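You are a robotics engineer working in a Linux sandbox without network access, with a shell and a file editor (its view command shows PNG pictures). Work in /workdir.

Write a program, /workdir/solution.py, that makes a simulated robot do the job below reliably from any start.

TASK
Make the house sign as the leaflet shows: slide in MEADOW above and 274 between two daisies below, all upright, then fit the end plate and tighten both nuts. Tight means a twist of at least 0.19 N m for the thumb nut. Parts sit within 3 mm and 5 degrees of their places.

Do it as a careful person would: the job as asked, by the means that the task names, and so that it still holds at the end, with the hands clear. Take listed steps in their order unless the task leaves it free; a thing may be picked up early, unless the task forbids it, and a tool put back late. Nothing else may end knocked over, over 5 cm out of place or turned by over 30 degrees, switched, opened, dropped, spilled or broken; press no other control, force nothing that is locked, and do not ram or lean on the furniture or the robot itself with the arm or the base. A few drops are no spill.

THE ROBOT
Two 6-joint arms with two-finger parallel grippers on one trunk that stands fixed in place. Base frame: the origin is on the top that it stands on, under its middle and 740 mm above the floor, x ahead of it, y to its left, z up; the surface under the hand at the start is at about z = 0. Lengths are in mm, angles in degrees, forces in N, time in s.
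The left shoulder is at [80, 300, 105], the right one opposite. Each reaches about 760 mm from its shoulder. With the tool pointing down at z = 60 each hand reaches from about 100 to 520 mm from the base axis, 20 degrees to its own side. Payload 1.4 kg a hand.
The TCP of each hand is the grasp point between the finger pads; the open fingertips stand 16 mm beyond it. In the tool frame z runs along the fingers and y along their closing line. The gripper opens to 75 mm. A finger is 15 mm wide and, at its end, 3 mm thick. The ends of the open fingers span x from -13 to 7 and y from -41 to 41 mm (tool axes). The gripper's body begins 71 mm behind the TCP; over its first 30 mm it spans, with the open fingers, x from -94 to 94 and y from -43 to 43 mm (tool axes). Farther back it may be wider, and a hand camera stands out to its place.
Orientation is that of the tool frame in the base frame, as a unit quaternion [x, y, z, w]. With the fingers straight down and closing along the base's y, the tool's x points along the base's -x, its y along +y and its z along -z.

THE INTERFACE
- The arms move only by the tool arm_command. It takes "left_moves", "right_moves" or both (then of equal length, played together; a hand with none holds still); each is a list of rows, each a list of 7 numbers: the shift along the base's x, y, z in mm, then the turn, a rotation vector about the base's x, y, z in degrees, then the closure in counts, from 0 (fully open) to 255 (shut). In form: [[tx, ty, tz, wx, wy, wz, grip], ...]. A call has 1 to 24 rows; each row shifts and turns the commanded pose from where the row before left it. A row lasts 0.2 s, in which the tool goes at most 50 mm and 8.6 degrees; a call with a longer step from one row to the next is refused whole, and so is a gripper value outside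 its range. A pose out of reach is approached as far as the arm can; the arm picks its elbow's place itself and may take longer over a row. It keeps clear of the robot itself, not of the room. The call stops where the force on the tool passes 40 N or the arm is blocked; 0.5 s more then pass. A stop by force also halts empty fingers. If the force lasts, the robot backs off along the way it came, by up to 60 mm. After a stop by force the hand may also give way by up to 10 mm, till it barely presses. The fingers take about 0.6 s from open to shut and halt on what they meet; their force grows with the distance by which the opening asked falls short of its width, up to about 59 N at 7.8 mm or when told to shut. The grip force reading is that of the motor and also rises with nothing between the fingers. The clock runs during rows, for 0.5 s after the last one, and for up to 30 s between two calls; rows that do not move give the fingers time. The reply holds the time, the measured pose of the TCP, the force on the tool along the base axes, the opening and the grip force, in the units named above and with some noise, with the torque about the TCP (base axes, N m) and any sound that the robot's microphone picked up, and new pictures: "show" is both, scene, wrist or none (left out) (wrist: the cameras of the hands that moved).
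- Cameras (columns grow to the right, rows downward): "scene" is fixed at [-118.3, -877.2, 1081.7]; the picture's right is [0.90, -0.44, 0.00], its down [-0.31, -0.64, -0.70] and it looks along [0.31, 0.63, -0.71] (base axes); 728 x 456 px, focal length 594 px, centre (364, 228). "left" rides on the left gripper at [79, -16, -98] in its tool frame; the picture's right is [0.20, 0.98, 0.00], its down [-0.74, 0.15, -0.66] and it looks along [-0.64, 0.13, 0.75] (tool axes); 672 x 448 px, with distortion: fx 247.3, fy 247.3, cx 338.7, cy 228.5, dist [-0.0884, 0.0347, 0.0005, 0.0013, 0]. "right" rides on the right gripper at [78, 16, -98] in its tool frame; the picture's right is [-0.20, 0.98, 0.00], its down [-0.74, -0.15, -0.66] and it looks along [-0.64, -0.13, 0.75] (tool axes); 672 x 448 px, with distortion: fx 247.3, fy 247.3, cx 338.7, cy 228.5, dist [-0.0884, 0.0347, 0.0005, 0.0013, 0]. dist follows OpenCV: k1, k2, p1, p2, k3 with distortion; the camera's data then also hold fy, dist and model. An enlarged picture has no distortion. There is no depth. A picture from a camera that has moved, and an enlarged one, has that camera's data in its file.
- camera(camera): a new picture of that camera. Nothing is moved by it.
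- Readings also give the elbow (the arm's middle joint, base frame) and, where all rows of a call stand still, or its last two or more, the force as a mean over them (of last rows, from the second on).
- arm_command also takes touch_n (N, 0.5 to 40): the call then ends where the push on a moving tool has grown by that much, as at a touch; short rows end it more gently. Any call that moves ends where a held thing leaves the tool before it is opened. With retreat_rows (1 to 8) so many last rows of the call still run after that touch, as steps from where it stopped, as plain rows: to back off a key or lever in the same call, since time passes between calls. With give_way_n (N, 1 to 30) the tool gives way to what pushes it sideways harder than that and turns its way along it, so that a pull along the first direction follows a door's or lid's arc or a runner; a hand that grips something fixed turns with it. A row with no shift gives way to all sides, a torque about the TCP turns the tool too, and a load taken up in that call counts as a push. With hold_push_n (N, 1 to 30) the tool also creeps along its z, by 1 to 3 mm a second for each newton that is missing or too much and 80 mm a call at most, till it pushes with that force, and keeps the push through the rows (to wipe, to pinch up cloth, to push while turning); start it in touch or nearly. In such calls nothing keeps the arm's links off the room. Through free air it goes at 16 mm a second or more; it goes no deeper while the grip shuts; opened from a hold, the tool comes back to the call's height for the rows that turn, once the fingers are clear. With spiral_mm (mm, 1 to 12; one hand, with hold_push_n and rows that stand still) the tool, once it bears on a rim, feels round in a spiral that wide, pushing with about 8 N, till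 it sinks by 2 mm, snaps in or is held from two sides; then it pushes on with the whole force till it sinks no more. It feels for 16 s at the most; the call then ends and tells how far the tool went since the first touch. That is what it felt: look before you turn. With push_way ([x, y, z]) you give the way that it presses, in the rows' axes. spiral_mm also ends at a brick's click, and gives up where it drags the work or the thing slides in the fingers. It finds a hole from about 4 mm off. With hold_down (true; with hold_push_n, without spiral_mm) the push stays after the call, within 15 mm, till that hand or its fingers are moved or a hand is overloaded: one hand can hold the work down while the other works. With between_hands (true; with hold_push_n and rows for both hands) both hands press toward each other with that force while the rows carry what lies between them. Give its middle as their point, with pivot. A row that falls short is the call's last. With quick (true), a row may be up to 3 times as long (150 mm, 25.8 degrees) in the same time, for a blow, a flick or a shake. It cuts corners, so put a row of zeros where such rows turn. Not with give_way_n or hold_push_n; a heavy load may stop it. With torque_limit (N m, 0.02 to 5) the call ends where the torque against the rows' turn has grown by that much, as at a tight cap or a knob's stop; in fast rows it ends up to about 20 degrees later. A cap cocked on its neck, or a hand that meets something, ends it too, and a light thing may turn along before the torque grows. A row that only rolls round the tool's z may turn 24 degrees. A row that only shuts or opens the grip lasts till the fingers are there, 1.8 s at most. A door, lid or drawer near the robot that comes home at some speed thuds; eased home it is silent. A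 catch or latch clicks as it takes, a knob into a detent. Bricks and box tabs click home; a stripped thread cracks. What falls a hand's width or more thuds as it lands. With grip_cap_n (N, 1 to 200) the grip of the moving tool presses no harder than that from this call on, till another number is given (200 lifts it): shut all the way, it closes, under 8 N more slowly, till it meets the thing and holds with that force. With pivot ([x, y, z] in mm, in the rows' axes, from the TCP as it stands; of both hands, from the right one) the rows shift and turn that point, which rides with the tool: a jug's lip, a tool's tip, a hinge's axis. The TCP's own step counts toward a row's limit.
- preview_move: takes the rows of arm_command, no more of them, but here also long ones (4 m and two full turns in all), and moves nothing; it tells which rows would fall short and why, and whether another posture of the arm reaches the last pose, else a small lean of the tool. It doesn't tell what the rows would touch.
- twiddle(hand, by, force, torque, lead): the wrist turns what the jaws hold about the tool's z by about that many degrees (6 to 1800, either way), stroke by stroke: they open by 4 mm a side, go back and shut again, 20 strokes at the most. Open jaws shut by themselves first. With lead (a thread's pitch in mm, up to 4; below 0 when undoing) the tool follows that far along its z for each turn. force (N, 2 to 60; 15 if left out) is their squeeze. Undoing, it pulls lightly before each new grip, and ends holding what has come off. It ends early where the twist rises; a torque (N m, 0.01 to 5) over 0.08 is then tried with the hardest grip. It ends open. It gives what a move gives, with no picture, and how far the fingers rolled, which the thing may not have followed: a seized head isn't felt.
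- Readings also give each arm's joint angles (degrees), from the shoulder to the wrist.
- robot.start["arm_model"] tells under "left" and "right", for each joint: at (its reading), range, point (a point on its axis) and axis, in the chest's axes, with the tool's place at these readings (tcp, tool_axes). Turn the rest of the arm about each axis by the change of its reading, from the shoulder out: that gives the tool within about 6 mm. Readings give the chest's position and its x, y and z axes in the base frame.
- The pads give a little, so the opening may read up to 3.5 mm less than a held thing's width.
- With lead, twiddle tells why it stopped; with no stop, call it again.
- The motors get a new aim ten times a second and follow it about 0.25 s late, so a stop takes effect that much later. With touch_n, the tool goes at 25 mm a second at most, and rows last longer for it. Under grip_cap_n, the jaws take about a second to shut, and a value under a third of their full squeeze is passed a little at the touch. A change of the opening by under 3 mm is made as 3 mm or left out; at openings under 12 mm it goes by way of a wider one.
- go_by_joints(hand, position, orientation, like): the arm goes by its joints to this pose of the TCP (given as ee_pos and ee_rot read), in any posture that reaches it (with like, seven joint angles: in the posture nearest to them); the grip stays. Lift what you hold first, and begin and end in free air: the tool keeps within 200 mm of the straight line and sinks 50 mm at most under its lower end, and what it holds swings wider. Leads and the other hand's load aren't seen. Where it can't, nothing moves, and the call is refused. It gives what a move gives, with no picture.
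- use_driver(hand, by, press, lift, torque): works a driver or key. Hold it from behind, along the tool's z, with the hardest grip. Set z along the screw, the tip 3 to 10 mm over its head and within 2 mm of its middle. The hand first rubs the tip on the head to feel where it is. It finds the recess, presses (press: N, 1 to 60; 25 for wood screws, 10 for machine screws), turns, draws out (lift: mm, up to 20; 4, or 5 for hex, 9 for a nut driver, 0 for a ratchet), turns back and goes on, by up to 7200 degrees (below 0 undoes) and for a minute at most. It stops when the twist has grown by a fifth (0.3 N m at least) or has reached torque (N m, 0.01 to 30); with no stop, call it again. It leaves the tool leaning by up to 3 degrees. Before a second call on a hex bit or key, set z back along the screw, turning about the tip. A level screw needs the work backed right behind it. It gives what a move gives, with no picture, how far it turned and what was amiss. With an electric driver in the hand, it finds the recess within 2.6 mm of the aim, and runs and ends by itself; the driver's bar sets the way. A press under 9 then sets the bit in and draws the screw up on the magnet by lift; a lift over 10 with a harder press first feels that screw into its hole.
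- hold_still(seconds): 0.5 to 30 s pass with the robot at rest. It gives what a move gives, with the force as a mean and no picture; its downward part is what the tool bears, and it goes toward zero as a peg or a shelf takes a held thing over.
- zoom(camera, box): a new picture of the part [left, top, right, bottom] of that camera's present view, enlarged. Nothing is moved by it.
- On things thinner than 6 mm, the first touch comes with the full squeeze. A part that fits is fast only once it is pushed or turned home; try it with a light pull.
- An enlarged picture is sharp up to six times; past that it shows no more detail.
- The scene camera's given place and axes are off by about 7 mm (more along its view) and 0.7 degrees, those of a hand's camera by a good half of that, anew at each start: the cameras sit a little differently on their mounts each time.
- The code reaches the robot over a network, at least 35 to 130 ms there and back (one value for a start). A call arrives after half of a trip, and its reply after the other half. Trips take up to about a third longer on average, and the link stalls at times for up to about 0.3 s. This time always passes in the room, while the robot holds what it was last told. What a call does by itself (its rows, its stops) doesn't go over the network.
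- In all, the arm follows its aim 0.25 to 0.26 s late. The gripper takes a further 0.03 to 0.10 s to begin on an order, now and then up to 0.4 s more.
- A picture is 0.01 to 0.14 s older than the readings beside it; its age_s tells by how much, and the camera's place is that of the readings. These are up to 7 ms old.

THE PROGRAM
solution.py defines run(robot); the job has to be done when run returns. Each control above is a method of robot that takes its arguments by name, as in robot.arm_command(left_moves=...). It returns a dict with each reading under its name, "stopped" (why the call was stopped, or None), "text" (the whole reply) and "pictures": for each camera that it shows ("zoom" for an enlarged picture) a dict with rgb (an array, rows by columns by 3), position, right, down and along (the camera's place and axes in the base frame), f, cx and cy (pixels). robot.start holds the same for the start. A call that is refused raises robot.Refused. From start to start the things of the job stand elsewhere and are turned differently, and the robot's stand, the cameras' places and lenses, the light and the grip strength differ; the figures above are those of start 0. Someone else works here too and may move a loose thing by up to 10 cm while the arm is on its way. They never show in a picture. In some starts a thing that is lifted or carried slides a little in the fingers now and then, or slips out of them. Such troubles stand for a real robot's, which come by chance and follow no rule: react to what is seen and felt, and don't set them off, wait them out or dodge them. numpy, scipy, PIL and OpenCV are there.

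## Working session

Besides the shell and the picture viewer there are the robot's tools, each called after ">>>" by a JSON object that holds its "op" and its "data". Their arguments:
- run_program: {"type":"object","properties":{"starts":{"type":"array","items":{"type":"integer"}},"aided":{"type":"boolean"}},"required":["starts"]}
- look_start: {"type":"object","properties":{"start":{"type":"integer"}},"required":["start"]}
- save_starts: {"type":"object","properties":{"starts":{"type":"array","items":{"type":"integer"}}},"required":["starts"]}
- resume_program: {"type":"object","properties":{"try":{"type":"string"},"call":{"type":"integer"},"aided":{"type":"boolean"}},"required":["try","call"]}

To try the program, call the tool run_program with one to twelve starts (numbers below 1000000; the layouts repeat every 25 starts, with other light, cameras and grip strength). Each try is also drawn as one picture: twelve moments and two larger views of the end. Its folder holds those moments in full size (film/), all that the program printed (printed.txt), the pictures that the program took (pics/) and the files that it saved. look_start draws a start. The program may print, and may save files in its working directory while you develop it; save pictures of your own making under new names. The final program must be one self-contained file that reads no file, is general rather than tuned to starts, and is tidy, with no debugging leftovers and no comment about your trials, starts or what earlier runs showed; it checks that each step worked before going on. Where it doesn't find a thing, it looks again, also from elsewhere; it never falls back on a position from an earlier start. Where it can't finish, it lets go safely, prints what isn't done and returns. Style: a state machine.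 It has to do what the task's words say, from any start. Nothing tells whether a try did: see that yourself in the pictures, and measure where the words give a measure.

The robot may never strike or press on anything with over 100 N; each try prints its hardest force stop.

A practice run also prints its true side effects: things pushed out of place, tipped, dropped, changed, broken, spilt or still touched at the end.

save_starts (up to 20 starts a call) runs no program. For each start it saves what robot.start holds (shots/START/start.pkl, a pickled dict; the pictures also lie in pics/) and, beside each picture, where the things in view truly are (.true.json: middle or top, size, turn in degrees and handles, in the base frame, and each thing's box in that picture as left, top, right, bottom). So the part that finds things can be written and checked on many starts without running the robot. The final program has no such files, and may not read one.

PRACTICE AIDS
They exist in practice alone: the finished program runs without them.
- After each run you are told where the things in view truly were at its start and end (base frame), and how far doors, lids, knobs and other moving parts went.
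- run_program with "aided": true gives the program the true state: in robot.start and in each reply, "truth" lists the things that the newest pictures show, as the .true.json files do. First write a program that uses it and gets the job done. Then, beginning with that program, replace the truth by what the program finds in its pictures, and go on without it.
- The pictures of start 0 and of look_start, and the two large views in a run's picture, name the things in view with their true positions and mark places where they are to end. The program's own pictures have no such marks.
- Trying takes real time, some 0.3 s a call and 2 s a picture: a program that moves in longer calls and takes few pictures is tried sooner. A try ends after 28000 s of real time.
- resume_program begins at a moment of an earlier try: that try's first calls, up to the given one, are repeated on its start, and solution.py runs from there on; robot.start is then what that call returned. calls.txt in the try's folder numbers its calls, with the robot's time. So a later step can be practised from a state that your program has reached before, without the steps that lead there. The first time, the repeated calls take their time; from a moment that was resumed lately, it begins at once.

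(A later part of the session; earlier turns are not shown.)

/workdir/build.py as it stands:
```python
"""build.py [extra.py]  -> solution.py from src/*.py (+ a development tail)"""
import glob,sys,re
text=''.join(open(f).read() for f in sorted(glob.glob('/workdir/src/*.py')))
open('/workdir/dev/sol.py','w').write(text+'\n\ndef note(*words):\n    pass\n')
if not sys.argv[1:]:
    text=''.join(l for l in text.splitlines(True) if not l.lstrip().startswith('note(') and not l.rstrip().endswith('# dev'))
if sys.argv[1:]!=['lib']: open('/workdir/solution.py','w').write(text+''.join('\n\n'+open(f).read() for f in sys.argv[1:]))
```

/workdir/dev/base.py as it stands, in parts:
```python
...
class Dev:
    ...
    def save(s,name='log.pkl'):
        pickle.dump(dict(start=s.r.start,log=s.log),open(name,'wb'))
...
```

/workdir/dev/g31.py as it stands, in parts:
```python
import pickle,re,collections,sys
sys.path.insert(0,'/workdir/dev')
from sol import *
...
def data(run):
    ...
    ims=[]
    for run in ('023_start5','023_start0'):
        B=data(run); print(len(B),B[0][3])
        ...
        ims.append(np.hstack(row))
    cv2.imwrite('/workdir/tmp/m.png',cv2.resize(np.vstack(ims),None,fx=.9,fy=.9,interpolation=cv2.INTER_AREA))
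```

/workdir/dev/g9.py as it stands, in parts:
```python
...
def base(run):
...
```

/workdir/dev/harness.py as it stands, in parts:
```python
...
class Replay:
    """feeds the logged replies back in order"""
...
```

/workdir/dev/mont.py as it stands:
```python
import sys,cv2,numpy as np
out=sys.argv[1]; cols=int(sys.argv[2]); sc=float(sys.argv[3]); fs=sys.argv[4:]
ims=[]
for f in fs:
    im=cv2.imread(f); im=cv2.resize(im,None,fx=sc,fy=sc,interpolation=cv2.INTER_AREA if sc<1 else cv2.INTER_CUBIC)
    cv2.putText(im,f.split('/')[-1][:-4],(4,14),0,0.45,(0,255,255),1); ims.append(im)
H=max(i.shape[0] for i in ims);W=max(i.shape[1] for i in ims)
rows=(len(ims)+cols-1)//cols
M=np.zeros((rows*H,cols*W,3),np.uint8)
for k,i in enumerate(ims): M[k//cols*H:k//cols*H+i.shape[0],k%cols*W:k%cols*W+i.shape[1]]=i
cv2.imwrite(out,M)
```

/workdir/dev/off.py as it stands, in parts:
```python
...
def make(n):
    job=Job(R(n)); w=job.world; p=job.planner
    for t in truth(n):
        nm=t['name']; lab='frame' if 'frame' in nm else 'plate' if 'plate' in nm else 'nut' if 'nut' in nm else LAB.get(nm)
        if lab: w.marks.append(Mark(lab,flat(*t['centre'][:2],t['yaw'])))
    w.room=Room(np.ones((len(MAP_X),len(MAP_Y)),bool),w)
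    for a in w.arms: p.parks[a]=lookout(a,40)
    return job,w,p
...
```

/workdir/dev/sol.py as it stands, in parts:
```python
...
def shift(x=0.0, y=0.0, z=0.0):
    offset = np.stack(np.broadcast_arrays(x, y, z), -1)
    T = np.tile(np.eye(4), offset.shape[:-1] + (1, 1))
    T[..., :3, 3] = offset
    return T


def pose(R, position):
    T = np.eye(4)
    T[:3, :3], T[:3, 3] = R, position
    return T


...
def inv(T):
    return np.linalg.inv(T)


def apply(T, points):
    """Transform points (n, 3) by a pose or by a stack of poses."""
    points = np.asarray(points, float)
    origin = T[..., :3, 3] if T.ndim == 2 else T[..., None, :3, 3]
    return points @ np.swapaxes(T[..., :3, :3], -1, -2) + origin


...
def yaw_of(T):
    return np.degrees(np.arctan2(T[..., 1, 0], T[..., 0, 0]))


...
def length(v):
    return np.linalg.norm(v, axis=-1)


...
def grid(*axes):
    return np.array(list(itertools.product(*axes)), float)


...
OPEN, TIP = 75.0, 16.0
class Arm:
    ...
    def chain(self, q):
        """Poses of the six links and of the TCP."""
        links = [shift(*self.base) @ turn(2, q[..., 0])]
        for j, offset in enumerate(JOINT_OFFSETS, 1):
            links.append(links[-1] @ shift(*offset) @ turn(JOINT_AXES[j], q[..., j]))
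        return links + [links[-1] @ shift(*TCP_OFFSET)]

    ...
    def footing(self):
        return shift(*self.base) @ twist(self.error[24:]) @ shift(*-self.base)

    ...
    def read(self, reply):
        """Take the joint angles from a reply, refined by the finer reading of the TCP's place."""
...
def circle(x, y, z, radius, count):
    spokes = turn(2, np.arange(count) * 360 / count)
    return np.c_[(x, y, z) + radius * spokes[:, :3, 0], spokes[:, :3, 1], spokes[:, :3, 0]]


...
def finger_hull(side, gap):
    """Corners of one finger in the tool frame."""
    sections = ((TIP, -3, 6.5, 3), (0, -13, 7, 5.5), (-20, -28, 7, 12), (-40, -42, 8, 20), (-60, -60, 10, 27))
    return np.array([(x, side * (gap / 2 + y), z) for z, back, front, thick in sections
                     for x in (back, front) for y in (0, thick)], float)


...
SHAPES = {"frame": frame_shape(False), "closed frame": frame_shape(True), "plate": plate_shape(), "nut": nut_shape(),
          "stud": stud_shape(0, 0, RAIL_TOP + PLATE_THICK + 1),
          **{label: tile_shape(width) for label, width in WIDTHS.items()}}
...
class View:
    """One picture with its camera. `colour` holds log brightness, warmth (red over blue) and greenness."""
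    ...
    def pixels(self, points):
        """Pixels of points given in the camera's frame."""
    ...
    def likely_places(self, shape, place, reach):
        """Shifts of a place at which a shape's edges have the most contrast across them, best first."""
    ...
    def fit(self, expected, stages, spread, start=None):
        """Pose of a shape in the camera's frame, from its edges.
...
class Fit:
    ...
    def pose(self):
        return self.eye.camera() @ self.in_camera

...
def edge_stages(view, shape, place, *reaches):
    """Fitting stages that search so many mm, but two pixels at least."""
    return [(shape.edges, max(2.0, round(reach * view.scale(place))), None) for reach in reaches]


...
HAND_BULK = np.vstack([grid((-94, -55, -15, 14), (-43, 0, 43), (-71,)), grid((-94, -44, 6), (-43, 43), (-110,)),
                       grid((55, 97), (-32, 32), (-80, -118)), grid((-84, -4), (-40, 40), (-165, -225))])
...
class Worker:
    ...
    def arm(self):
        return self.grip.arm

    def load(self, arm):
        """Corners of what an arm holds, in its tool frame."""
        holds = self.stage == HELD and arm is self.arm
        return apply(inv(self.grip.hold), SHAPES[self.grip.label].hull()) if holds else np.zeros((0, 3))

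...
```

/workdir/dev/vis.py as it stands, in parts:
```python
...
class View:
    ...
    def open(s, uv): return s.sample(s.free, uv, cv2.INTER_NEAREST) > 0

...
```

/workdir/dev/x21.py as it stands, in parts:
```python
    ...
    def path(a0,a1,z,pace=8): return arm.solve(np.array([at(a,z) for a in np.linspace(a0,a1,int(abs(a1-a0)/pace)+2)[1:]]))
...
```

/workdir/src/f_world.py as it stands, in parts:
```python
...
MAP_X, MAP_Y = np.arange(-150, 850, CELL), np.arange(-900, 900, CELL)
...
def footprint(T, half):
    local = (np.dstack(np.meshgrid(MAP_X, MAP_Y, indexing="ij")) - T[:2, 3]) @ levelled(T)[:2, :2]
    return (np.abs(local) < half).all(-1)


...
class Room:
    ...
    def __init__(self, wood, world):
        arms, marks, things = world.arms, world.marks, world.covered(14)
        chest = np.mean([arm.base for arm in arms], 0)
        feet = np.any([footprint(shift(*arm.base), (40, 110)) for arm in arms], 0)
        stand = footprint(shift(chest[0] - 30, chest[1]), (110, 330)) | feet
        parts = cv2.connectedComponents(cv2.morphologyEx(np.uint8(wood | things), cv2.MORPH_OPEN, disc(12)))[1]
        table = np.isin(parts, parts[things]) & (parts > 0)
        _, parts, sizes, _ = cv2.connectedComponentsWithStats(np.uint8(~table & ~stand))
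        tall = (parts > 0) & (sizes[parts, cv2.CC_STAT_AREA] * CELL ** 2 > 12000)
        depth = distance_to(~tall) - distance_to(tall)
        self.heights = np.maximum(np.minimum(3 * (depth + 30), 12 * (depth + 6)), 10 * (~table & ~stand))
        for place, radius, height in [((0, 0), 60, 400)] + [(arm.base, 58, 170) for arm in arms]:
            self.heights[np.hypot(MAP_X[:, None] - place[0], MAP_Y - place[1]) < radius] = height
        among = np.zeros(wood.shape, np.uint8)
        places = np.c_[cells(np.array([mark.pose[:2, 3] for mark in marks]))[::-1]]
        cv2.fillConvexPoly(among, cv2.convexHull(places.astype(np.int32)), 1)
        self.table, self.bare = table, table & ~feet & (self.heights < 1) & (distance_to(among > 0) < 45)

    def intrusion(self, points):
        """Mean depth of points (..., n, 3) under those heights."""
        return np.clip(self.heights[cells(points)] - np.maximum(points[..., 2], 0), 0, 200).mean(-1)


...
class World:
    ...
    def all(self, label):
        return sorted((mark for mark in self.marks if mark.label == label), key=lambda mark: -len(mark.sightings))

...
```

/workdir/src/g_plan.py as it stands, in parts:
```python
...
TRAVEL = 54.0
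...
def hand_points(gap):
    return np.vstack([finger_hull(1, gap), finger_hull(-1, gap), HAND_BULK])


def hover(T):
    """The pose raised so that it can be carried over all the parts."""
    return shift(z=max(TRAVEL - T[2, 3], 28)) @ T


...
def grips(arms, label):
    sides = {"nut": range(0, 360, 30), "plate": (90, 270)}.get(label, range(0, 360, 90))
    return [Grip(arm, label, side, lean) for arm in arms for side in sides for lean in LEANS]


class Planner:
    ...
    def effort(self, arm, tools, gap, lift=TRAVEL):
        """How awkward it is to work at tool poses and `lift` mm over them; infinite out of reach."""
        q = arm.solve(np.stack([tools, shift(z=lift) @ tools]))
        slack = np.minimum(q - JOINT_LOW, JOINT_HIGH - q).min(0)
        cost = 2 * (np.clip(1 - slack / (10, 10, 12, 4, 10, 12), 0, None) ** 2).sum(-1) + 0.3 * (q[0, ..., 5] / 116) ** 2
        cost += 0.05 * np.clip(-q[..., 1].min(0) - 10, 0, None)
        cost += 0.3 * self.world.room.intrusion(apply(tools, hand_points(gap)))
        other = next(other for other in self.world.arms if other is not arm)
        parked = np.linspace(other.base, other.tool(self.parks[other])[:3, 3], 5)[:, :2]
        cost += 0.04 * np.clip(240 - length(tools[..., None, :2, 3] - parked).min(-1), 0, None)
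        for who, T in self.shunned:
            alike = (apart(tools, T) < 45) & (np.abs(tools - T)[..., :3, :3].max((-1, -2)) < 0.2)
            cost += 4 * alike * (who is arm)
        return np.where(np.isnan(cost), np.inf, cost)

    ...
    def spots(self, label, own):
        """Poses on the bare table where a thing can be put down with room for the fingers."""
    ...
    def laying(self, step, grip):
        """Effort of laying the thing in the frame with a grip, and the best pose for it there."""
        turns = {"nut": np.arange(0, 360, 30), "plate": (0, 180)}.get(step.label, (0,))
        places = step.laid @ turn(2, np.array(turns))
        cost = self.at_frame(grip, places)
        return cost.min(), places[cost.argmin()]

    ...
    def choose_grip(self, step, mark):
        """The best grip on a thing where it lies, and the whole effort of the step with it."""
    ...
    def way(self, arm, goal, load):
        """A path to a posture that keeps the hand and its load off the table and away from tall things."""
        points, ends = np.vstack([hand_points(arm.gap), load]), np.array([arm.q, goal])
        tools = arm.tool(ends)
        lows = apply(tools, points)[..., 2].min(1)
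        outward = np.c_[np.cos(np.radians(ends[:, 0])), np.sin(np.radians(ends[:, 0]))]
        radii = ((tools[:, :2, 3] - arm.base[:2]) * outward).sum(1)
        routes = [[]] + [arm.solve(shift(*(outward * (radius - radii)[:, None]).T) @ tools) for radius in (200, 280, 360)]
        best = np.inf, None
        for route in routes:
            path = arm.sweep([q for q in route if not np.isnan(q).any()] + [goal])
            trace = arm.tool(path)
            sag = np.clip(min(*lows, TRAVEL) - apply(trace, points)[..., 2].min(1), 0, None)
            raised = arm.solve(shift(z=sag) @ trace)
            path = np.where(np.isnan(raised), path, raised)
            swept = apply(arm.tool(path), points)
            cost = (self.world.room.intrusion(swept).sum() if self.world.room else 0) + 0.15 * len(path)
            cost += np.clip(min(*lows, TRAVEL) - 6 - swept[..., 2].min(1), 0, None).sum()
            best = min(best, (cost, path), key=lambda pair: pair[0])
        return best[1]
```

```bash
cd /workdir && cat > dev/g33.py <<'E'
import sys; sys.path.insert(0,'/workdir/dev')
from g31 import *
from scipy.optimize import least_squares
B=data('023_start5')+data('023_start0')
T=np.array([b[2] for b in B]); side=np.array([1 if b[0]=='left' else -1 for b in B]); mast=np.array([b[1] for b in B])
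ring=lambda x,r,zs,n=12:[(x+r*np.cos(a),r*np.sin(a),z) for z in zs for a in np.arange(n)*2*np.pi/n]
def hand(p):
    return np.vstack([finger_hull(1,OPEN),finger_hull(-1,OPEN),ring(-44,p[0],(p[1],-100)),ring(-44,p[2],(-130,-160)),grid((60,p[3]),(-p[4],p[4]),(p[5],-112))])
def dist(p,T):
    W=apply(T,hand(p[:6])); O=p[6:]
    def cyl(x,y,r,h):
        a=np.hypot(W[...,0]-x,np.abs(W[...,1])-y)-r; b=W[...,2]-h
        return np.hypot(np.maximum(a,0),np.maximum(b,0))+np.minimum(np.maximum(a,b),0)
    def bx(x,y0,y1,h):
        a=np.stack([W[...,0]-x,np.abs(W[...,1])-y1,y0-np.abs(W[...,1]),W[...,2]-h],-1)
        return length(np.maximum(a,0))+np.minimum(a.max(-1),0)
    return np.stack([cyl(O[0],300,O[1],O[2]),cyl(O[3],0,O[4],O[5]),cyl(O[6],0,O[7],O[8]),bx(O[9],O[10],O[11],O[12])],-1)
p0=np.array([45,-71,35,95,25,-85, 60,70,150, 0,55,70, 0,30,130, 110,200,400,40.])
def res(p): return np.r_[dist(p,T).min((1,2)),.1*(p-p0)]
p=p0
for f in (8,3): p=least_squares(res,p,loss='soft_l1',f_scale=f,max_nfev=60,diff_step=None).x
d=dist(p,T); e=d.min((1,2)); print(p)
for m in (0,1): print(m,np.percentile(e[mast==m],[1,5,25,50,75,95,99]))
print(np.bincount(d.min(1).argmin(1)))
W=apply(T,hand(p[:6]))[np.arange(len(T)),d.min(2).argmin(1)]; L=hand(p[:6])[d.min(2).argmin(1)]
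import matplotlib; matplotlib.use('Agg'); import matplotlib.pyplot as plt
f,a=plt.subplots(2,3,figsize=(16,10)); k=mast==0
a[0,0].scatter(W[k,0],W[k,1]*side[k],c=e[k],cmap='coolwarm',vmin=-20,vmax=20,s=9); a[0,1].scatter(np.hypot(W[k,0]-60,abs(W[k,1])-300),W[k,2],c=e[k],cmap='coolwarm',vmin=-20,vmax=20,s=9)
a[0,2].scatter(L[k,0]+np.random.randn(k.sum())*2,L[k,2]+np.random.randn(k.sum())*2,c=e[k],cmap='coolwarm',vmin=-20,vmax=20,s=9); k=mast==1
a[1,0].scatter(W[k,0],W[k,1]*side[k],c=e[k],cmap='coolwarm',vmin=-20,vmax=20,s=9); a[1,1].scatter(np.hypot(W[k,0],W[k,1]),W[k,2],c=e[k],cmap='coolwarm',vmin=-20,vmax=20,s=9)
a[1,2].scatter(L[k,0]+np.random.randn(k.sum())*2,L[k,2]+np.random.randn(k.sum())*2,c=e[k],cmap='coolwarm',vmin=-20,vmax=20,s=9)
plt.tight_layout(); plt.savefig('/workdir/tmp/m.png',dpi=80)
E
python dev/g33.py
```

```text
[ 71.  -44.1  35.   98.1  18.3 -68.8  57.8  63.8 137.5   0.8  54.6  54.4   7.2  17.  114.9 101.5 189.  407.   57. ]
0 [-26.7 -18.9  -3.    0.1   2.6   7.8  10.9]
1 [-17.1  -7.8  -1.5  -0.4   2.3  12.6  23.9]
[325 385 192 268]Traceback (most recent call last):
  File "/workdir/dev/g33.py", line 26, in <module>
    import matplotlib; matplotlib.use('Agg'); import matplotlib.pyplot as plt
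    ^^^^^^^^^^^^^^^^^
ModuleNotFoundError: No module named 'matplotlib'
```

```bash
cd /workdir && cat > dev/g34.py <<'E'
import sys; sys.path.insert(0,'/workdir/dev')
from g31 import *
from scipy.optimize import least_squares
B=data('023_start5')+data('023_start0')
T=np.array([b[2] for b in B]); side=np.array([1 if b[0]=='left' else -1 for b in B]); mast=np.array([b[1] for b in B])
S0=np.array([[0,38,8,8],[-15,45,-30,22],[-44,30,-85,45],[-44,10,-150,40],[79,10,-90,24.]])
O0=np.array([60,64,140, 0,55,55, 0,20,115, 100,190,407,50.])
def dist(x,T):
    S,O=x[:S0.size].reshape(-1,4),x[S0.size:]; S=np.r_[S,S*(1,-1,1,1)]; W=apply(T,S[:,:3])
    def cyl(x,y,r,h):
        a=np.hypot(W[...,0]-x,np.abs(W[...,1])-y)-r; b=W[...,2]-h
        return np.hypot(np.maximum(a,0),np.maximum(b,0))+np.minimum(np.maximum(a,b),0)
    def bx(x,y0,y1,h):
        a=np.stack([W[...,0]-x,np.abs(W[...,1])-y1,y0-np.abs(W[...,1]),W[...,2]-h],-1)
        return length(np.maximum(a,0))+np.minimum(a.max(-1),0)
    return np.stack([cyl(O[0],300,O[1],O[2]),cyl(O[3],0,O[4],O[5]),cyl(O[6],0,O[7],O[8]),bx(*O[9:])],-1)-S[:,3,None]
x0=np.r_[S0.ravel(),O0]; rng=np.random.default_rng(0); best=None
for trial in range(14):
    x=(x0 if best is None else best.x)+rng.normal(0,8,len(x0))*(trial>0)
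    for soft,f in ((4,6),(1,3)):
        def res(x):
            d=dist(x,T).reshape(len(T),-1); m=d.min(1); return np.r_[m-soft*np.log(np.exp((m[:,None]-d)/soft).sum(1)),.15*(x-x0)]
        r=least_squares(res,x,loss='soft_l1',f_scale=f,max_nfev=30); x=r.x
    if best is None or r.cost<best.cost: best=r; print(trial,r.cost)
x=best.x; d=dist(x,T); e=d.min((1,2)); print(x[:S0.size].reshape(-1,4),x[S0.size:],sep='\n')
for m in (0,1): print(m,np.percentile(e[mast==m],[1,5,25,50,75,95,99]))
print(np.bincount(d.reshape(len(d),-1).argmin(1),minlength=d[0].size).reshape(2,-1,4).sum(0))
np.save('/workdir/tmp/body.npy',x)
E
time python dev/g34.py
```

```text
0 9899.857797837674
1 9416.818717966176
3 9415.768726588312
4 9415.768517587954
[[  -2.1   37.5    0.6    0.7]
 [   0.4   60.5  -54.7    2.3]
 [ -75.4   46.4  -58.2    9.1]
 [ -63.8  -36.7 -129.2   28.8]
 [ 101.9   24.7 -109.1   -7.6]]
[ 60.3  67.9 184.8  -2.9  66.3  68.9  -6.7  28.3 183.4 106.8 177.2 416.6  68.4]
0 [-28.  -19.6  -2.2   0.2   2.2   9.8  12.5]
1 [-13.1  -7.7  -1.8  -0.2   1.6  11.6  15.7]
[[ 10 222   0 148]
 [115  72  11  46]
 [  3  62  34  36]
 [ 60   8  85   1]
 [155  14  69  19]]
real	1m24.493s
user	1m54.896s
sys	0m14.948s
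```

```bash
cd /workdir && cat > dev/g35.py <<'E'
import sys; sys.path.insert(0,'/workdir/dev')
from g31 import *
from scipy.optimize import least_squares
B=data('023_start5')+data('023_start0')
T=np.array([b[2] for b in B]); mast=np.array([b[1] for b in B])
H=np.vstack([finger_hull(1,OPEN),finger_hull(-1,OPEN),HAND_BULK])
def dist(O,T,H):
    W=apply(T,H)
    def cyl(x,y,r,h): return np.maximum(np.hypot(W[...,0]-x,np.abs(W[...,1])-y)-r,W[...,2]-h)
    return np.stack([cyl(60,300,O[0],O[1]),cyl(0,0,O[2],O[3]),cyl(0,0,O[4],O[5]),cyl(60,300-O[6],O[7],O[8]),cyl(60,300+O[6],O[7],O[8])],-1)
x0=np.array([64,150,55,60,22,130,65,55,60.])
for name,H in (('all',H),('bulk2',np.vstack([finger_hull(1,OPEN),finger_hull(-1,OPEN),grid((-80,-8),(-45,45),(-71,-120,-165)),grid((-94,),(0,),(-71,-120,-165)),grid((55,97),(-25,25),(-80,-112))]))):
    x=x0
    for f in (6,3): x=least_squares(lambda x:np.r_[dist(x,T,H).min((1,2)),.1*(x-x0)],x,loss='soft_l1',f_scale=f).x
    e=dist(x,T,H).min((1,2)); print(name,x)
    for m in (0,1): print(m,np.percentile(e[mast==m],[1,5,25,50,75,95,99]))
E
python dev/g35.py; cat dev/off.py
```

```text
all [ 62.5 146.7  55.   55.4  24.  131.3  67.2  48.   56.7]
0 [-33.8 -20.9  -2.9   0.3   3.1   9.6  12.8]
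1 [-16.3 -10.9  -2.5  -0.4   4.1  14.6  21.5]
bulk2 [ 63.7 147.7  55.5  55.6  23.5 131.6  65.5  49.5  56.5]
0 [-28.6 -19.1  -2.7   0.2   2.4   9.2  12.6]
1 [-17.3  -9.8  -2.4  -0.6   4.9  19.1  25.2]
"""offline planning check of all layouts with a bare room"""
import sys,pickle,time; sys.path.insert(0,'/workdir/dev')
from sol import *
from lay import truth
np.set_printoptions(precision=0,suppress=True,linewidth=170)
LAB={'daisy tile':'daisy',**{f'letter {c.lower()} tile':c for c in 'MEADOW'},**{f'number {w} tile':c for w,c in (('two','2'),('four','4'),('five','5'),('seven','7'))}}
class R:
    Refused=Exception
    def __init__(s,n): s.start=pickle.load(open(f'/workdir/shots/{n}/start.pkl','rb'))
def make(n):
    job=Job(R(n)); w=job.world; p=job.planner
    for t in truth(n):
        nm=t['name']; lab='frame' if 'frame' in nm else 'plate' if 'plate' in nm else 'nut' if 'nut' in nm else LAB.get(nm)
        if lab: w.marks.append(Mark(lab,flat(*t['centre'][:2],t['yaw'])))
    w.room=Room(np.ones((len(MAP_X),len(MAP_Y)),bool),w)
    for a in w.arms: p.parks[a]=lookout(a,40)
    return job,w,p
if __name__=='__main__':
  for n in map(int,sys.argv[1:]):
    job,w,p=make(n); out=[]
    for st in job.steps[:10]+job.steps[11:-1]:
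        es=[p.choose_grip(st,m)[1] for m in w.all(st.label)]
        out.append(st.label[0]+':'+'/'.join(f'{e:.0f}'+(str(m.pose[:2,3]) if e>15 else '') for e,m in zip(es,w.all(st.label))))
    for st in job.steps[-2:]:
        out.append('arc '+'/'.join(str(int(len(p.arc(a,w.frame.pose@shift(*st.laid[:2,3])))*ARC_STEP)) for a in w.arms))
    print(n,*out,flush=True)
```

```bash
cd /workdir && python - <<'E'
import re
def sub(f,a,b,n=1):
    s=open(f).read(); assert s.count(a)>=1,(f,a); open(f,'w').write(s.replace(a,b) if n==0 else s.replace(a,b,n))
sub('src/f_world.py','''        for place, radius, height in [((0, 0), 60, 400)] + [(arm.base, 58, 170) for arm in arms]:
            self.heights[np.hypot(MAP_X[:, None] - place[0], MAP_Y - place[1]) < radius] = height
''','')
sub('src/f_world.py','''        feet = np.any([footprint(shift(*arm.base), (40, 110)) for arm in arms], 0)
''','''        feet = np.any([footprint(shift(*place), half) for place, half in
                       [(chest, (70, 60))] + [(arm.footing()[:3, 3] + arm.base, (50, 110)) for arm in arms]], 0)
''')
sub('src/g_plan.py','''def hover(T):''','''def nearness(arm, q, points):
    """How badly points of the tool frame crowd the robot's mast and the arm's own foot."""
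    x, y, _ = arm.base
    posts = np.array([(0, 0, 55, 56), (0, 0, 24, 400), (x, y, 63, 147), (x, y - 67, 48, 57), (x, y + 67, 48, 57)])
    points = apply(arm.chain(q)[-1], points)[..., None, :]
    clearance = np.maximum(length(points[..., :2] - posts[:, :2]) - posts[:, 2], points[..., 2] - posts[:, 3])
    return (np.clip(18 - clearance.min((-1, -2)), 0, None) / 6) ** 2


def hover(T):''')
sub('src/g_plan.py','''        cost += 0.3 * self.world.room.intrusion(apply(tools, hand_points(gap)))
''','''        cost += 0.3 * self.world.room.intrusion(apply(tools, hand_points(gap))) + nearness(arm, q, hand_points(gap)).max(0)
''')
sub('src/g_plan.py','''            cost += np.clip(min(*lows, TRAVEL) - 6 - swept[..., 2].min(1), 0, None).sum()
''','''            cost += (np.clip(min(*lows, TRAVEL) - 6 - swept[..., 2].min(1), 0, None) + nearness(arm, path, points)).sum()
''')
E
python build.py lib; cat > dev/g36.py <<'E'
import sys; sys.path.insert(0,'/workdir/dev')
from off import *
for n,lab in ((4,'daisy'),(10,'7'),(20,'A'),(20,'4'),(12,'O'),(12,'daisy'),(12,'7'),(12,'plate'),(5,'E')):
    job,w,p=make(n); st=next(s for s in job.steps if s.label==lab)
    for m in w.all(lab):
        ch=grips(w.arms,lab); tk=np.array([p.effort(g.arm,m.pose@g.hold,g.gap)+g.cost for g in ch]); t0=np.array([p.effort(g.arm,m.pose@g.hold,g.gap,0)+g.cost for g in ch])
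        on=np.array([p.laying(st,g)[0] for g in ch])
        print(n,lab,m.pose[:2,3],int(yaw_of(m.pose)),[int(length(m.pose[:2,3]-a.base[:2])) for a in w.arms],'take %.1f nolift %.1f lay %.1f'%(tk.min(),t0.min(),on.min()),'all %.1f'%p.choose_grip(st,m)[1],ch[tk.argmin()].arm.name,ch[tk.argmin()].lean,len(p.spots(lab,m)))
E
time python dev/g36.py
```

```text
4 daisy [549. 674.] 78 [615, 1089] take inf nolift inf lay 1.2 all inf left -30 108
4 daisy [522. -87.] -134 [602, 508] take 0.4 nolift 0.2 lay 1.2 all 5.6 right -15 108
10 7 [545. 721.] 85 [642, 1130] take inf nolift inf lay 0.0 all inf left -30 84
20 A [620. 601.] -136 [635, 1060] take inf nolift 1.1 lay 0.0 all inf left -30 312
20 4 [640.   3.] -48 [651, 654] take inf nolift inf lay 0.0 all inf left -30 276
12 O [742. 140.] -119 [700, 811] take inf nolift inf lay 0.0 all inf left -30 108
12 daisy [757.  14.] -79 [753, 764] take inf nolift inf lay 0.0 all inf left -30 120
12 daisy [218. -20.] 147 [356, 321] take 0.0 nolift 0.0 lay 0.0 all 1.7 right 0 144
12 7 [ 722. -302.] 116 [894, 662] take inf nolift inf lay 0.0 all inf left -30 120
12 plate [ 390. -192.] -89 [592, 347] take 0.0 nolift 0.0 lay 0.0 all inf right 0 0
5 E [180. 276.] -156 [122, 588] take 2.1 nolift 2.1 lay 0.0 all 4.6 left -30 96
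real	0m6.844s
user	0m6.956s
sys	0m0.087s
```

```bash
cd /workdir && sed -n '176,200p;342,362p' runs/022_start18/log.txt | cut -c1-200; echo ....; sed -n '378,432p' runs/022_start2/log.txt | cut -c1-200; grep "^marks" runs/022_start*/log.txt
```

```text
lowered [ 1.2 -0.1 -0.5] 0.15 [0.8, -0.4, 2.2]
-- choose W #281 423s
grip right 35.00 0 0.03 [ 434.3 -252.1    0. ]
-- approach W #281 423s
measure v042 None
SETBACK the W tile is not seen where it was
-- recover W #283 425s
-- choose W #283 425s
grip right 35.00 0 0.05 [ 376.2 -175.2    0. ]
-- approach W #283 426s
measure v043 1.00/128
at [-0.7  0.6 -0.5  0.   0.   0. ]
-- grasp W #285 427s
lowered [ 0.5  0.3 -0.4] 0.09 [-0.1, 0.3, 0.2]
gap 33.70 35.00
-- carry W #289 432s
to True [131.   33.2  14.4] 0.00
-- lay_tile W #290 434s
hold v044 0.99/77 [-0.7 -1.1  0.5  0.4  0.1  0. ]
frame v045 0.99/281 [ 0.1  0.3  0.  -0.1  0.2 -0.2]
lowered [0.4 0.  1.5] 0.11 [0.0, 0.1, 0.6]
-- check_tile W #300 444s
frame v046 0.96/332 [-0.3 -0.2 -0.1 -0.1  0.  -0. ]
inspect v047 1.00/128 [130.1  33.5  13.9  -1.   -0.4  -0.2] right 0
-- slide_tile W #303 446s
-- advance 4 #471 614s
-- choose daisy #471 614s
grip right 42.00 30 1.26 [ 580. -226.    0.]
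-- approach daisy #471 615s
measure v081 None
SETBACK the daisy tile is not seen where it was
-- recover daisy #473 617s
-- choose daisy #473 617s
grip left 42.00 15 1.97 [503.2 511.6   0. ]
-- approach daisy #473 617s
measure v082 1.00/142
at [ 0.6  1.   0.   0.   0.  -0.1]
-- grasp daisy #476 621s
lowered [0.4 0.9 0.1] 0.28 [1.8, 1.1, 0.8]
gap 40.70 42.00
-- carry daisy #480 625s
to True [131.  -33.2  14.4] 0.00
-- lay_tile daisy #481 629s
hold v083 0.99/90 [ 0.6  0.5  0.8  0.4 -0.1 -0.2]
frame v084 0.95/488 [-0.2  0.3 -0.3  0.2  0.1  0.1]
lowered [ 0.3 -0.3  1. ] 0.17 [0.1, -0.5, 2.3]
....
to True [131.   67.4  38. ] 180.00
-- set_nut nut #510 664s
hold v090 0.97/58 [-0.7 -0.2 -0.  -0.3  0.3 -0. ]
frame v091 0.72/298 [ 6.   0.7 -0.1  0.2 -0.4 -0.3]
stud v092 None None
over [ 0.2 -0.3 -1.1] 0.11
lowered [-0.3  0.2  7.4] 0.27 [0.4, 0.8, 5.9]
lowered [2.2 0.9 7.2] 0.65 [2.4, 1.6, 5.8]
lowered [ 1.1 -2.2  3.5] 0.57 [0.9, -0.6, 3.3]
-- check_nut nut #524 696s
frame v093 0.87/321 [-1.8 -0.9 -0.5  0.2  0.2 -0. ]
inspect v094 None None right 0
SETBACK a thumb nut is not seen in the frame
-- recover nut #527 698s
-- choose nut #527 698s
-- check_nut nut #527 698s
frame v095 0.85/340 [ 0.2 -0.5  0.3  0.1 -0.3  0.1]
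inspect v096 None None right 0
SETBACK a thumb nut is not seen in the frame
-- recover nut #530 701s
-- choose nut #530 701s
grip right 24.50 -15 5.86 [501.2 -47.7   0. ]
-- approach nut #530 702s
measure v097 0.98/92
at [ 1.1 -1.3 -0.2  0.   0.  -0. ]
-- grasp nut #532 704s
lowered [-1.3  0.1  1.1] 0.27 [1.6, 1.2, 0.1]
gap 23.70 24.50
-- carry nut #538 708s
to False [ 300. -125.    0.] 0.00
-- put_down nut #539 711s
hold v098 0.90/55 [-0.8  0.   0.4  0.7 -0.2 -0. ]
lowered [-0.8  0.4  0.5] 0.25 [-1.2, 0.1, 2.8]
-- choose nut #545 716s
grip right 24.50 0 2.21 [ 299.1 -124.7    0. ]
-- approach nut #545 717s
measure v099 0.94/91
at [ 1.5 -1.4 -0.1  0.   0.  -0. ]
-- grasp nut #547 720s
lowered [0.4 0.  1.2] 0.12 [0.0, -0.6, 1.1]
gap 23.10 24.50
-- carry nut #552 723s
to True [131.   67.4  38. ] 150.00
-- set_nut nut #553 726s
hold v100 1.00/61 [-0.7  0.2 -0.7 -0.4 -0.2 -0. ]
frame v101 0.81/368 [-0.5 -0.4 -0.5  0.3  0.2  0.1]
stud v102 1.00/30 [130.5  67.4   0. ]
over [ 0.   0.3 -0.1] 0.16
lowered [ 0.9 -0.7  2.3] 0.24 [0.7, 1.6, 3.3]
-- check_nut nut #562 737s
frame v103 0.81/329 [ 0.6  0.6 -0.6  0.3  0.1 -0.1]
inspect v104 0.99/96 [130.7  67.2  32.6  -0.1   0.1 150. ] right 0
-- turn_nut nut #565 740s
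arc 187.50 right
lowered [-0.4 -0.8 -1.8] 0.43 [-0.4, 1.2, 1.0]
runs/022_start0/log.txt:marks frame:19 daisy:4 A:3 5:5 O:4 W:4 daisy:4 M:6 2:4 E:6 D:2 4:2 nut:18 nut:15 [30.0, -50.0]
runs/022_start18/log.txt:marks frame:18 E:3 M:6 O:3 D:4 W:6 5:4 4:3 2:4 A:4 daisy:3 daisy:2 7:2 W:1 daisy:1 plate:13 nut:14 nut:13 [50.0, -50.0]
runs/022_start2/log.txt:marks W:4 2:6 M:3 4:6 5:3 daisy:6 O:1 7:5 daisy:4 A:4 E:4 D:3 frame:17 plate:10 nut:11 nut:10 [50.0, -50.0]
runs/022_start5/log.txt:marks frame:21 W:6 D:5 daisy:5 A:4 7:4 M:4 4:4 5:4 E:8 2:3 daisy:4 O:4 plate:14 nut:15 nut:11 [50.0, -50.0]
```

```bash
cd /workdir/runs/022_start2/dbg && python /workdir/dev/mont.py /workdir/tmp/m.png 2 0.8 v091* v092* v093* v094* v101* v103*; grep "^frame" ../log.txt | awk '{print $3}' | tr '\n' ' '; echo; grep "^frame" ../../022_start18/log.txt | awk '{print $3}' | tr '\n' ' '
```

```text
1.00/263 0.94/321 0.94/215 1.00/368 0.99/429 0.98/375 0.99/344 1.00/414 0.99/369 0.95/260 0.94/323 0.91/213 0.99/360 1.00/411 0.98/373 0.99/244 0.95/323 0.94/256 0.98/476 0.99/472 0.98/358 0.98/401 0.98/387 0.94/337 1.00/516 0.99/476 0.98/359 0.98/409 0.98/392 0.95/341 0.93/326 0.98/385 0.96/354 0.99/357 0.99/381 0.72/298 0.87/321 0.85/340 0.81/368 0.81/329 0.90/363 0.89/357 0.82/330 0.82/329 0.88/289 0.91/289 0.94/281 
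1.00/292 0.94/329 0.92/204 0.99/290 0.95/333 0.93/199 0.99/398 0.99/456 0.98/432 0.95/260 0.96/341 0.98/213 0.99/379 0.98/459 0.95/424 0.99/281 0.96/332 0.95/253 0.94/384 0.98/380 0.96/339 0.99/512 0.96/470 0.98/349 0.99/508 0.93/446 0.98/360 0.97/397 0.99/382 0.96/343 0.95/488 0.96/462 0.97/399 0.98/382 0.99/376 1.00/217 0.98/189 0.89/301 0.88/321 0.88/309 0.92/347 0.86/256 0.93/217 
```

View /workdir/tmp/m.png

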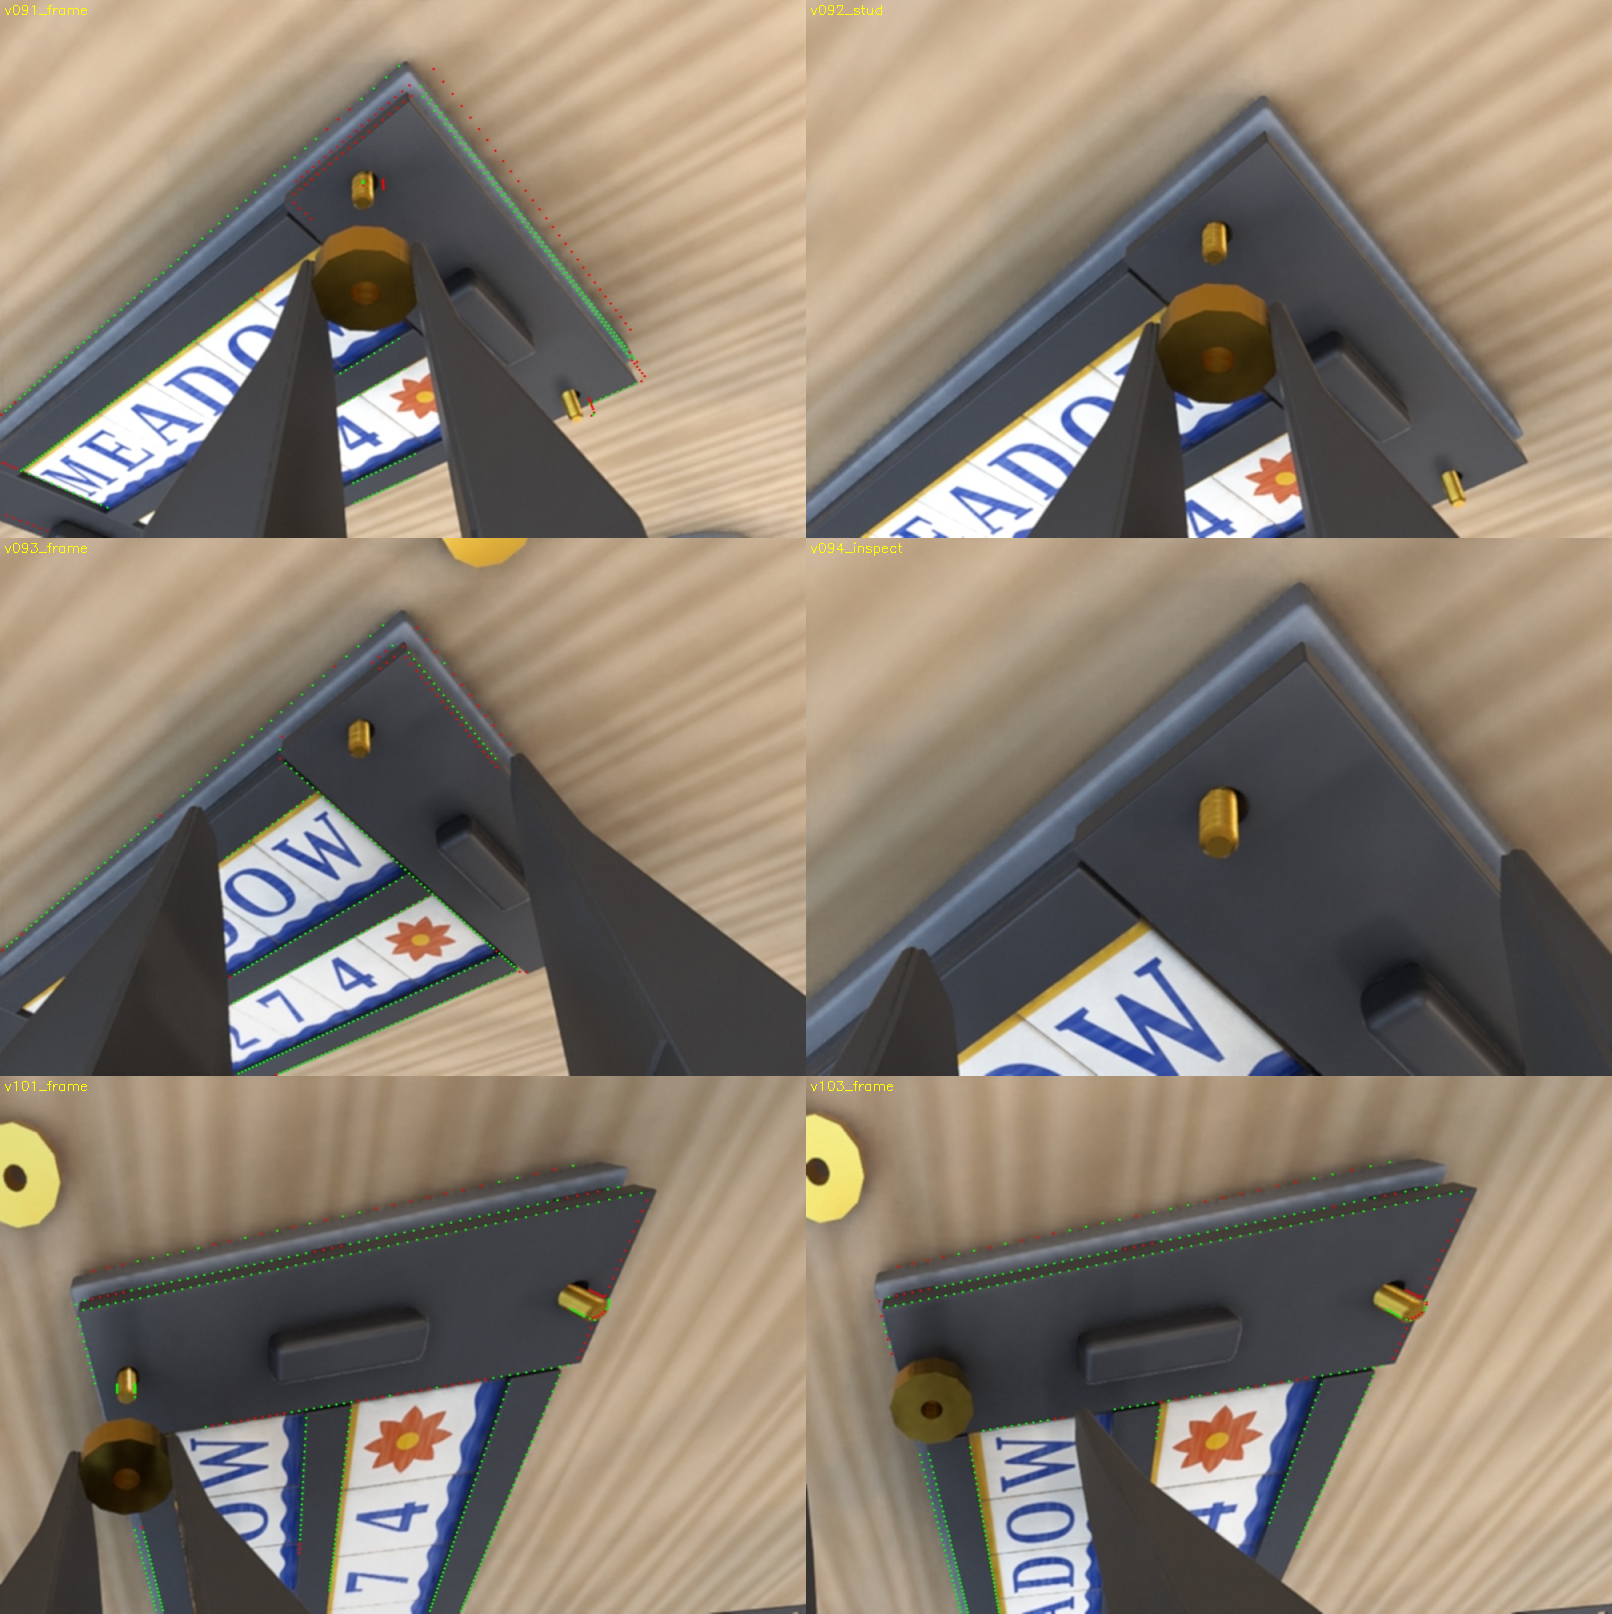

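```bash
cd /workdir
mkdir -p tmp/reg; cat > dev/dump.py <<'E'
"""replay a run with its own solution and dump the inputs of the close-range fits"""
import sys,os,pickle,json; sys.path.insert(0,'/workdir/dev')
import numpy as np, harness, types
run=sys.argv[1]; os.makedirs('/tmp/rp',exist_ok=True); os.chdir('/tmp/rp')
m=types.ModuleType('rp'); sys.modules['rp']=m; exec(open(f'/workdir/runs/{run}/solution.py').read(),m.__dict__)
m.DEV={}; m._save=lambda s:None; m.note=lambda *a:None; out=[]; R=harness.Replay(run)
def wrap(name):
    f=getattr(m,name)
    def g(view,*a,**k):
        r=f(view,*a,**k); caller=sys._getframe(1).f_code.co_name
        if caller in ('measure_frame','set_nut','inspect','measure_hold','approach'):
            out.append(dict(fn=name,caller=caller,call=R.count,pic=dict(rgb=view.rgb,f=view.focal[0],cx=view.centre[0]+.5,cy=view.centre[1]+.5),free=np.packbits(view.free),camera=view.camera,args=a,kw=k,res=r and (r.in_camera,r.share,r.count)))
        return r
    setattr(m,name,g)
for n in ('fit_slab','fit_stud','fit_known','fit_held'): wrap(n)
try: m.run(R)
except SystemExit as e: print(e)
pickle.dump(out,open(f'/workdir/tmp/reg/{run}.pkl','wb')); print(run,len(out))
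E
(python dev/dump.py 022_start2; python dev/dump.py 022_start5) & (python dev/dump.py 022_start18; python dev/dump.py 022_start0); wait
```

```text
The sign is assembled and both nuts are tight.
022_start18 114
The sign is assembled and both nuts are tight.
022_start2 120
Stopped, since it found no way there; nothing moved. Not in place: the E tile, the A tile, the D tile, the O tile, the W tile, the daisy tile, the 2 tile, the 7 tile, the 4 tile, the daisy tile, the end plate, a thumb nut, a thumb nut
022_start5 10
Stopped, since the fingers missed the end plate. Not in place: the end plate, a thumb nut, a thumb nut
022_start0 146
```

```bash
cd /workdir && cat > dev/reg.py <<'E'
import sys,pickle,glob; sys.path.insert(0,'/workdir/dev')
from sol import *
import sol
np.set_printoptions(precision=1,suppress=True,linewidth=200)
class Eye:
    def __init__(s,T): s.T=T
    def camera(s): return s.T
def cases(fn=None,caller=None,runs='*'):
    for f in sorted(glob.glob(f'/workdir/tmp/reg/{runs}.pkl')):
        for c in pickle.load(open(f,'rb')):
            if fn in (None,c['fn']) and caller in (None,c['caller']):
                c['run']=f.split('/')[-1][:-4]; yield c
def view_of(c):
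    v=View(c['pic'],Eye(c['camera'])); v.free=np.unpackbits(c['free'])[:v.free.size].reshape(v.free.shape); v.rgb=c['pic']['rgb']; return v
def draw(v,fits,scale=1.2):
    im=cv2.resize(v.rgb[:,:,::-1],None,fx=scale,fy=scale,interpolation=cv2.INTER_CUBIC)
    for f in fits:
        if f and f.detail:
            for p,g in zip(v.pixels(apply(f.in_camera,f.detail[0][:,:3])),f.detail[2]): cv2.circle(im,tuple(int(x) for x in ((p+.5)*scale-.5)*8),7,(0,255,0) if g else (0,0,255),-1,cv2.LINE_AA,3)
    return im
def sheet(ims,cols=2,name='/workdir/tmp/m.png'):
    ims=ims+[ims[0]*0]*(-len(ims)%cols); cv2.imwrite(name,np.vstack([np.hstack(ims[i:i+cols]) for i in range(0,len(ims),cols)]))
E
cat > dev/g37.py <<'E'
from reg import *
for c in cases('fit_slab','measure_frame'):
    label,place,spread=c['args']
    if label=='frame': continue
    v=view_of(c); shape=SHAPES[label]; st=edge_stages(v,shape,place,2,1.5,1,0.7); o=[]
    for start in [place,*v.likely_places(shape,place,10)]:
        f=v.fit(place,st,spread,start); o.append(f'{f.share:.2f}{(inv(place@shift(131))@f.in_camera@shift(131))[:3,3]}')
    print(c['run'],c['call'],f"was {c['res'][1]:.2f}{(inv(place@shift(131))@c['res'][0]@shift(131))[:3,3]}",*o)
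E
cd dev && python g37.py
```

```text
022_start18 565 was 0.89[-0.2 -0.1 -0.5] 0.89[-0.2 -0.1 -0.5] 0.89[-0.2 -0.1 -0.5] 0.86[0.7 3.3 2.6] 0.68[ 3.2 -0.  -0.5] 0.68[-0.4 -0.1 -1.2]
022_start18 579 was 0.88[ 0.1 -0.1 -0.4] 0.88[ 0.1 -0.1 -0.4] 0.88[ 0.1 -0.1 -0.4] 0.88[ 0.1 -0.1 -0.4] 0.73[ 3.5 -0.1 -0.4] 0.73[ 3.5 -0.1 -0.5]
022_start18 679 was 0.88[-0.6 -0.1  0.1] 0.88[-0.6 -0.1  0.1] 0.88[-0.6 -0.1  0.1] 0.88[-0.5 -0.   0.2] 0.75[ 2.7 -0.2 -0.1] 0.74[ 2.7 -0.2 -0.2]
022_start18 693 was 0.92[ 0.5 -0.   0. ] 0.92[ 0.5 -0.   0. ] 0.92[ 0.5 -0.   0. ] 0.92[ 0.5 -0.   0. ] 0.76[ 3.1 -2.3  2.2] 0.92[ 0.5 -0.   0. ]
022_start18 703 was 0.86[-0.5  0.8 -0.1] 0.86[-0.5  0.9 -0.1] 0.89[-0.5  0.7  0.1] 0.91[-0.6  1.1 -0.3] 0.87[-0.5  0.9 -0.1] 0.66[ 1.4 -3.7  3.3]
022_start18 804 was 0.93[ 0.1 -0.5 -0.2] 0.92[ 0.1 -0.5 -0.2] 0.92[ 0.1 -0.5 -0.2] 0.92[ 0.1 -0.5 -0.2] 0.75[-0.7  4.2 -2.4] 0.69[-1.4 -0.6 -0. ]
022_start2 512 was 0.72[ 6.   0.7 -0.1] 0.62[-0.1 -1.  -3.2] 0.58[5.  2.6 1.2] 0.70[5.9 2.4 1. ] 0.52[ 3.8 -1.5 -3.4] 0.65[ 7.1  0.9 -0.3]
022_start2 526 was 0.87[-1.8 -0.9 -0.5] 0.91[-0.4 -0.8 -0.5] 0.91[-0.4 -0.8 -0.5] 0.91[-0.4 -0.8 -0.5] 0.80[-1.5 -0.2 -0.1] 0.87[-1.8 -0.9 -0.5]
022_start2 529 was 0.85[ 0.2 -0.5  0.3] 0.85[ 0.2 -0.5  0.3] 0.79[-0.1 -0.5 -0.3] 0.85[ 0.2 -0.5  0.3] 0.68[ 3.  -0.6 -0.4] 0.85[ 0.2 -0.5  0.3]
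022_start2 555 was 0.81[-0.5 -0.4 -0.5] 0.80[-0.5 -0.5 -0.5] 0.80[-0.5 -0.5 -0.6] 0.66[ 2.6 -0.7 -0.8] 0.67[0.3 1.  1.5] 0.60[2.6 0.1 0.3]
022_start2 564 was 0.81[ 0.6  0.6 -0.6] 0.82[ 0.6  0.6 -0.6] 0.82[ 0.7  0.6 -0.6] 0.67[ 3.8  0.7 -0.3] 0.66[2.  3.9 3. ] 0.61[-2.2  0.6 -0.6]
022_start2 632 was 0.90[-1.1 -0.8 -0.3] 0.90[-1.1 -0.8 -0.3] 0.89[-1.1 -0.8 -0.3] 0.70[ 1.8 -0.9 -0.3] 0.63[-2.6 -4.  -3.8] 0.90[-1.1 -0.8 -0.3]
022_start2 696 was 0.89[-1.5 -0.4 -0.5] 0.65[-0.8 -0.8 -0.6] 0.89[-1.5 -0.4 -0.5] 0.60[-2.6 -3.5 -3.4] 0.70[ 1.6 -0.5 -0.2] 0.64[-0.1  2.7  3.1]
022_start2 759 was 0.82[-1.5 -0.6 -0.7] 0.83[-1.5 -0.6 -0.7] 0.82[-1.5 -0.6 -0.7] 0.63[-3.  -4.1 -4.3] 0.66[ 1.4 -0.6 -0.7] 0.60[ 4.5 -0.6 -0.6]
022_start2 825 was 0.82[-1.3 -0.8 -0.5] 0.82[-1.3 -0.8 -0.5] 0.82[-1.3 -0.8 -0.5] 0.69[ 2.9 -0.9 -0.7] 0.82[-1.3 -0.8 -0.5] 0.71[-2.1 -0.7 -2.1]
022_start2 837 was 0.88[-1.5 -0.3  0.4] 0.76[ 0.6 -0.6  0.7] 0.88[-1.4 -0.3  0.4] 0.88[-1.5 -0.3  0.4] 0.78[ 3.  -0.9  1. ] 0.88[-1.5 -0.3  0.4]
022_start2 847 was 0.91[-0.  -0.3  0.2] 0.91[-0.  -0.3  0.2] 0.91[-0.  -0.3  0.2] 0.91[-0.  -0.3  0.2] 0.87[-1.  -0.5  0.4] 0.81[-1.1  4.7 -2.9]
022_start2 947 was 0.94[0.9 1.2 0.4] 0.93[-0.1  1.   0.7] 0.83[-0.1  1.   0.6] 0.93[-0.1  1.   0.6] 0.81[-0.1  6.4 -2.5] 0.94[0.9 1.2 0.4]
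```

```bash
cd /workdir/dev && cat > g38.py <<'E'
from reg import *
ims=[]
for c in cases('fit_slab','measure_frame'):
    label,place,spread=c['args']
    if (c['run'][4:],c['call']) not in (('start2',512),('start2',696),('start18',565),('start18',703)): continue
    v=view_of(c); shape=SHAPES[label]; st=edge_stages(v,shape,place,2,1.5,1,0.7)
    f=v.fit(place,st,spread,place); v.rgb=(v.rgb*(.5+.5*v.free[...,None])).astype(np.uint8); v.rgb=(255*(v.rgb/255.)**.7).astype(np.uint8); ims.append(draw(v,[f],1.35))
sheet(ims)
E
python g38.py
```

```text
(no output)
```

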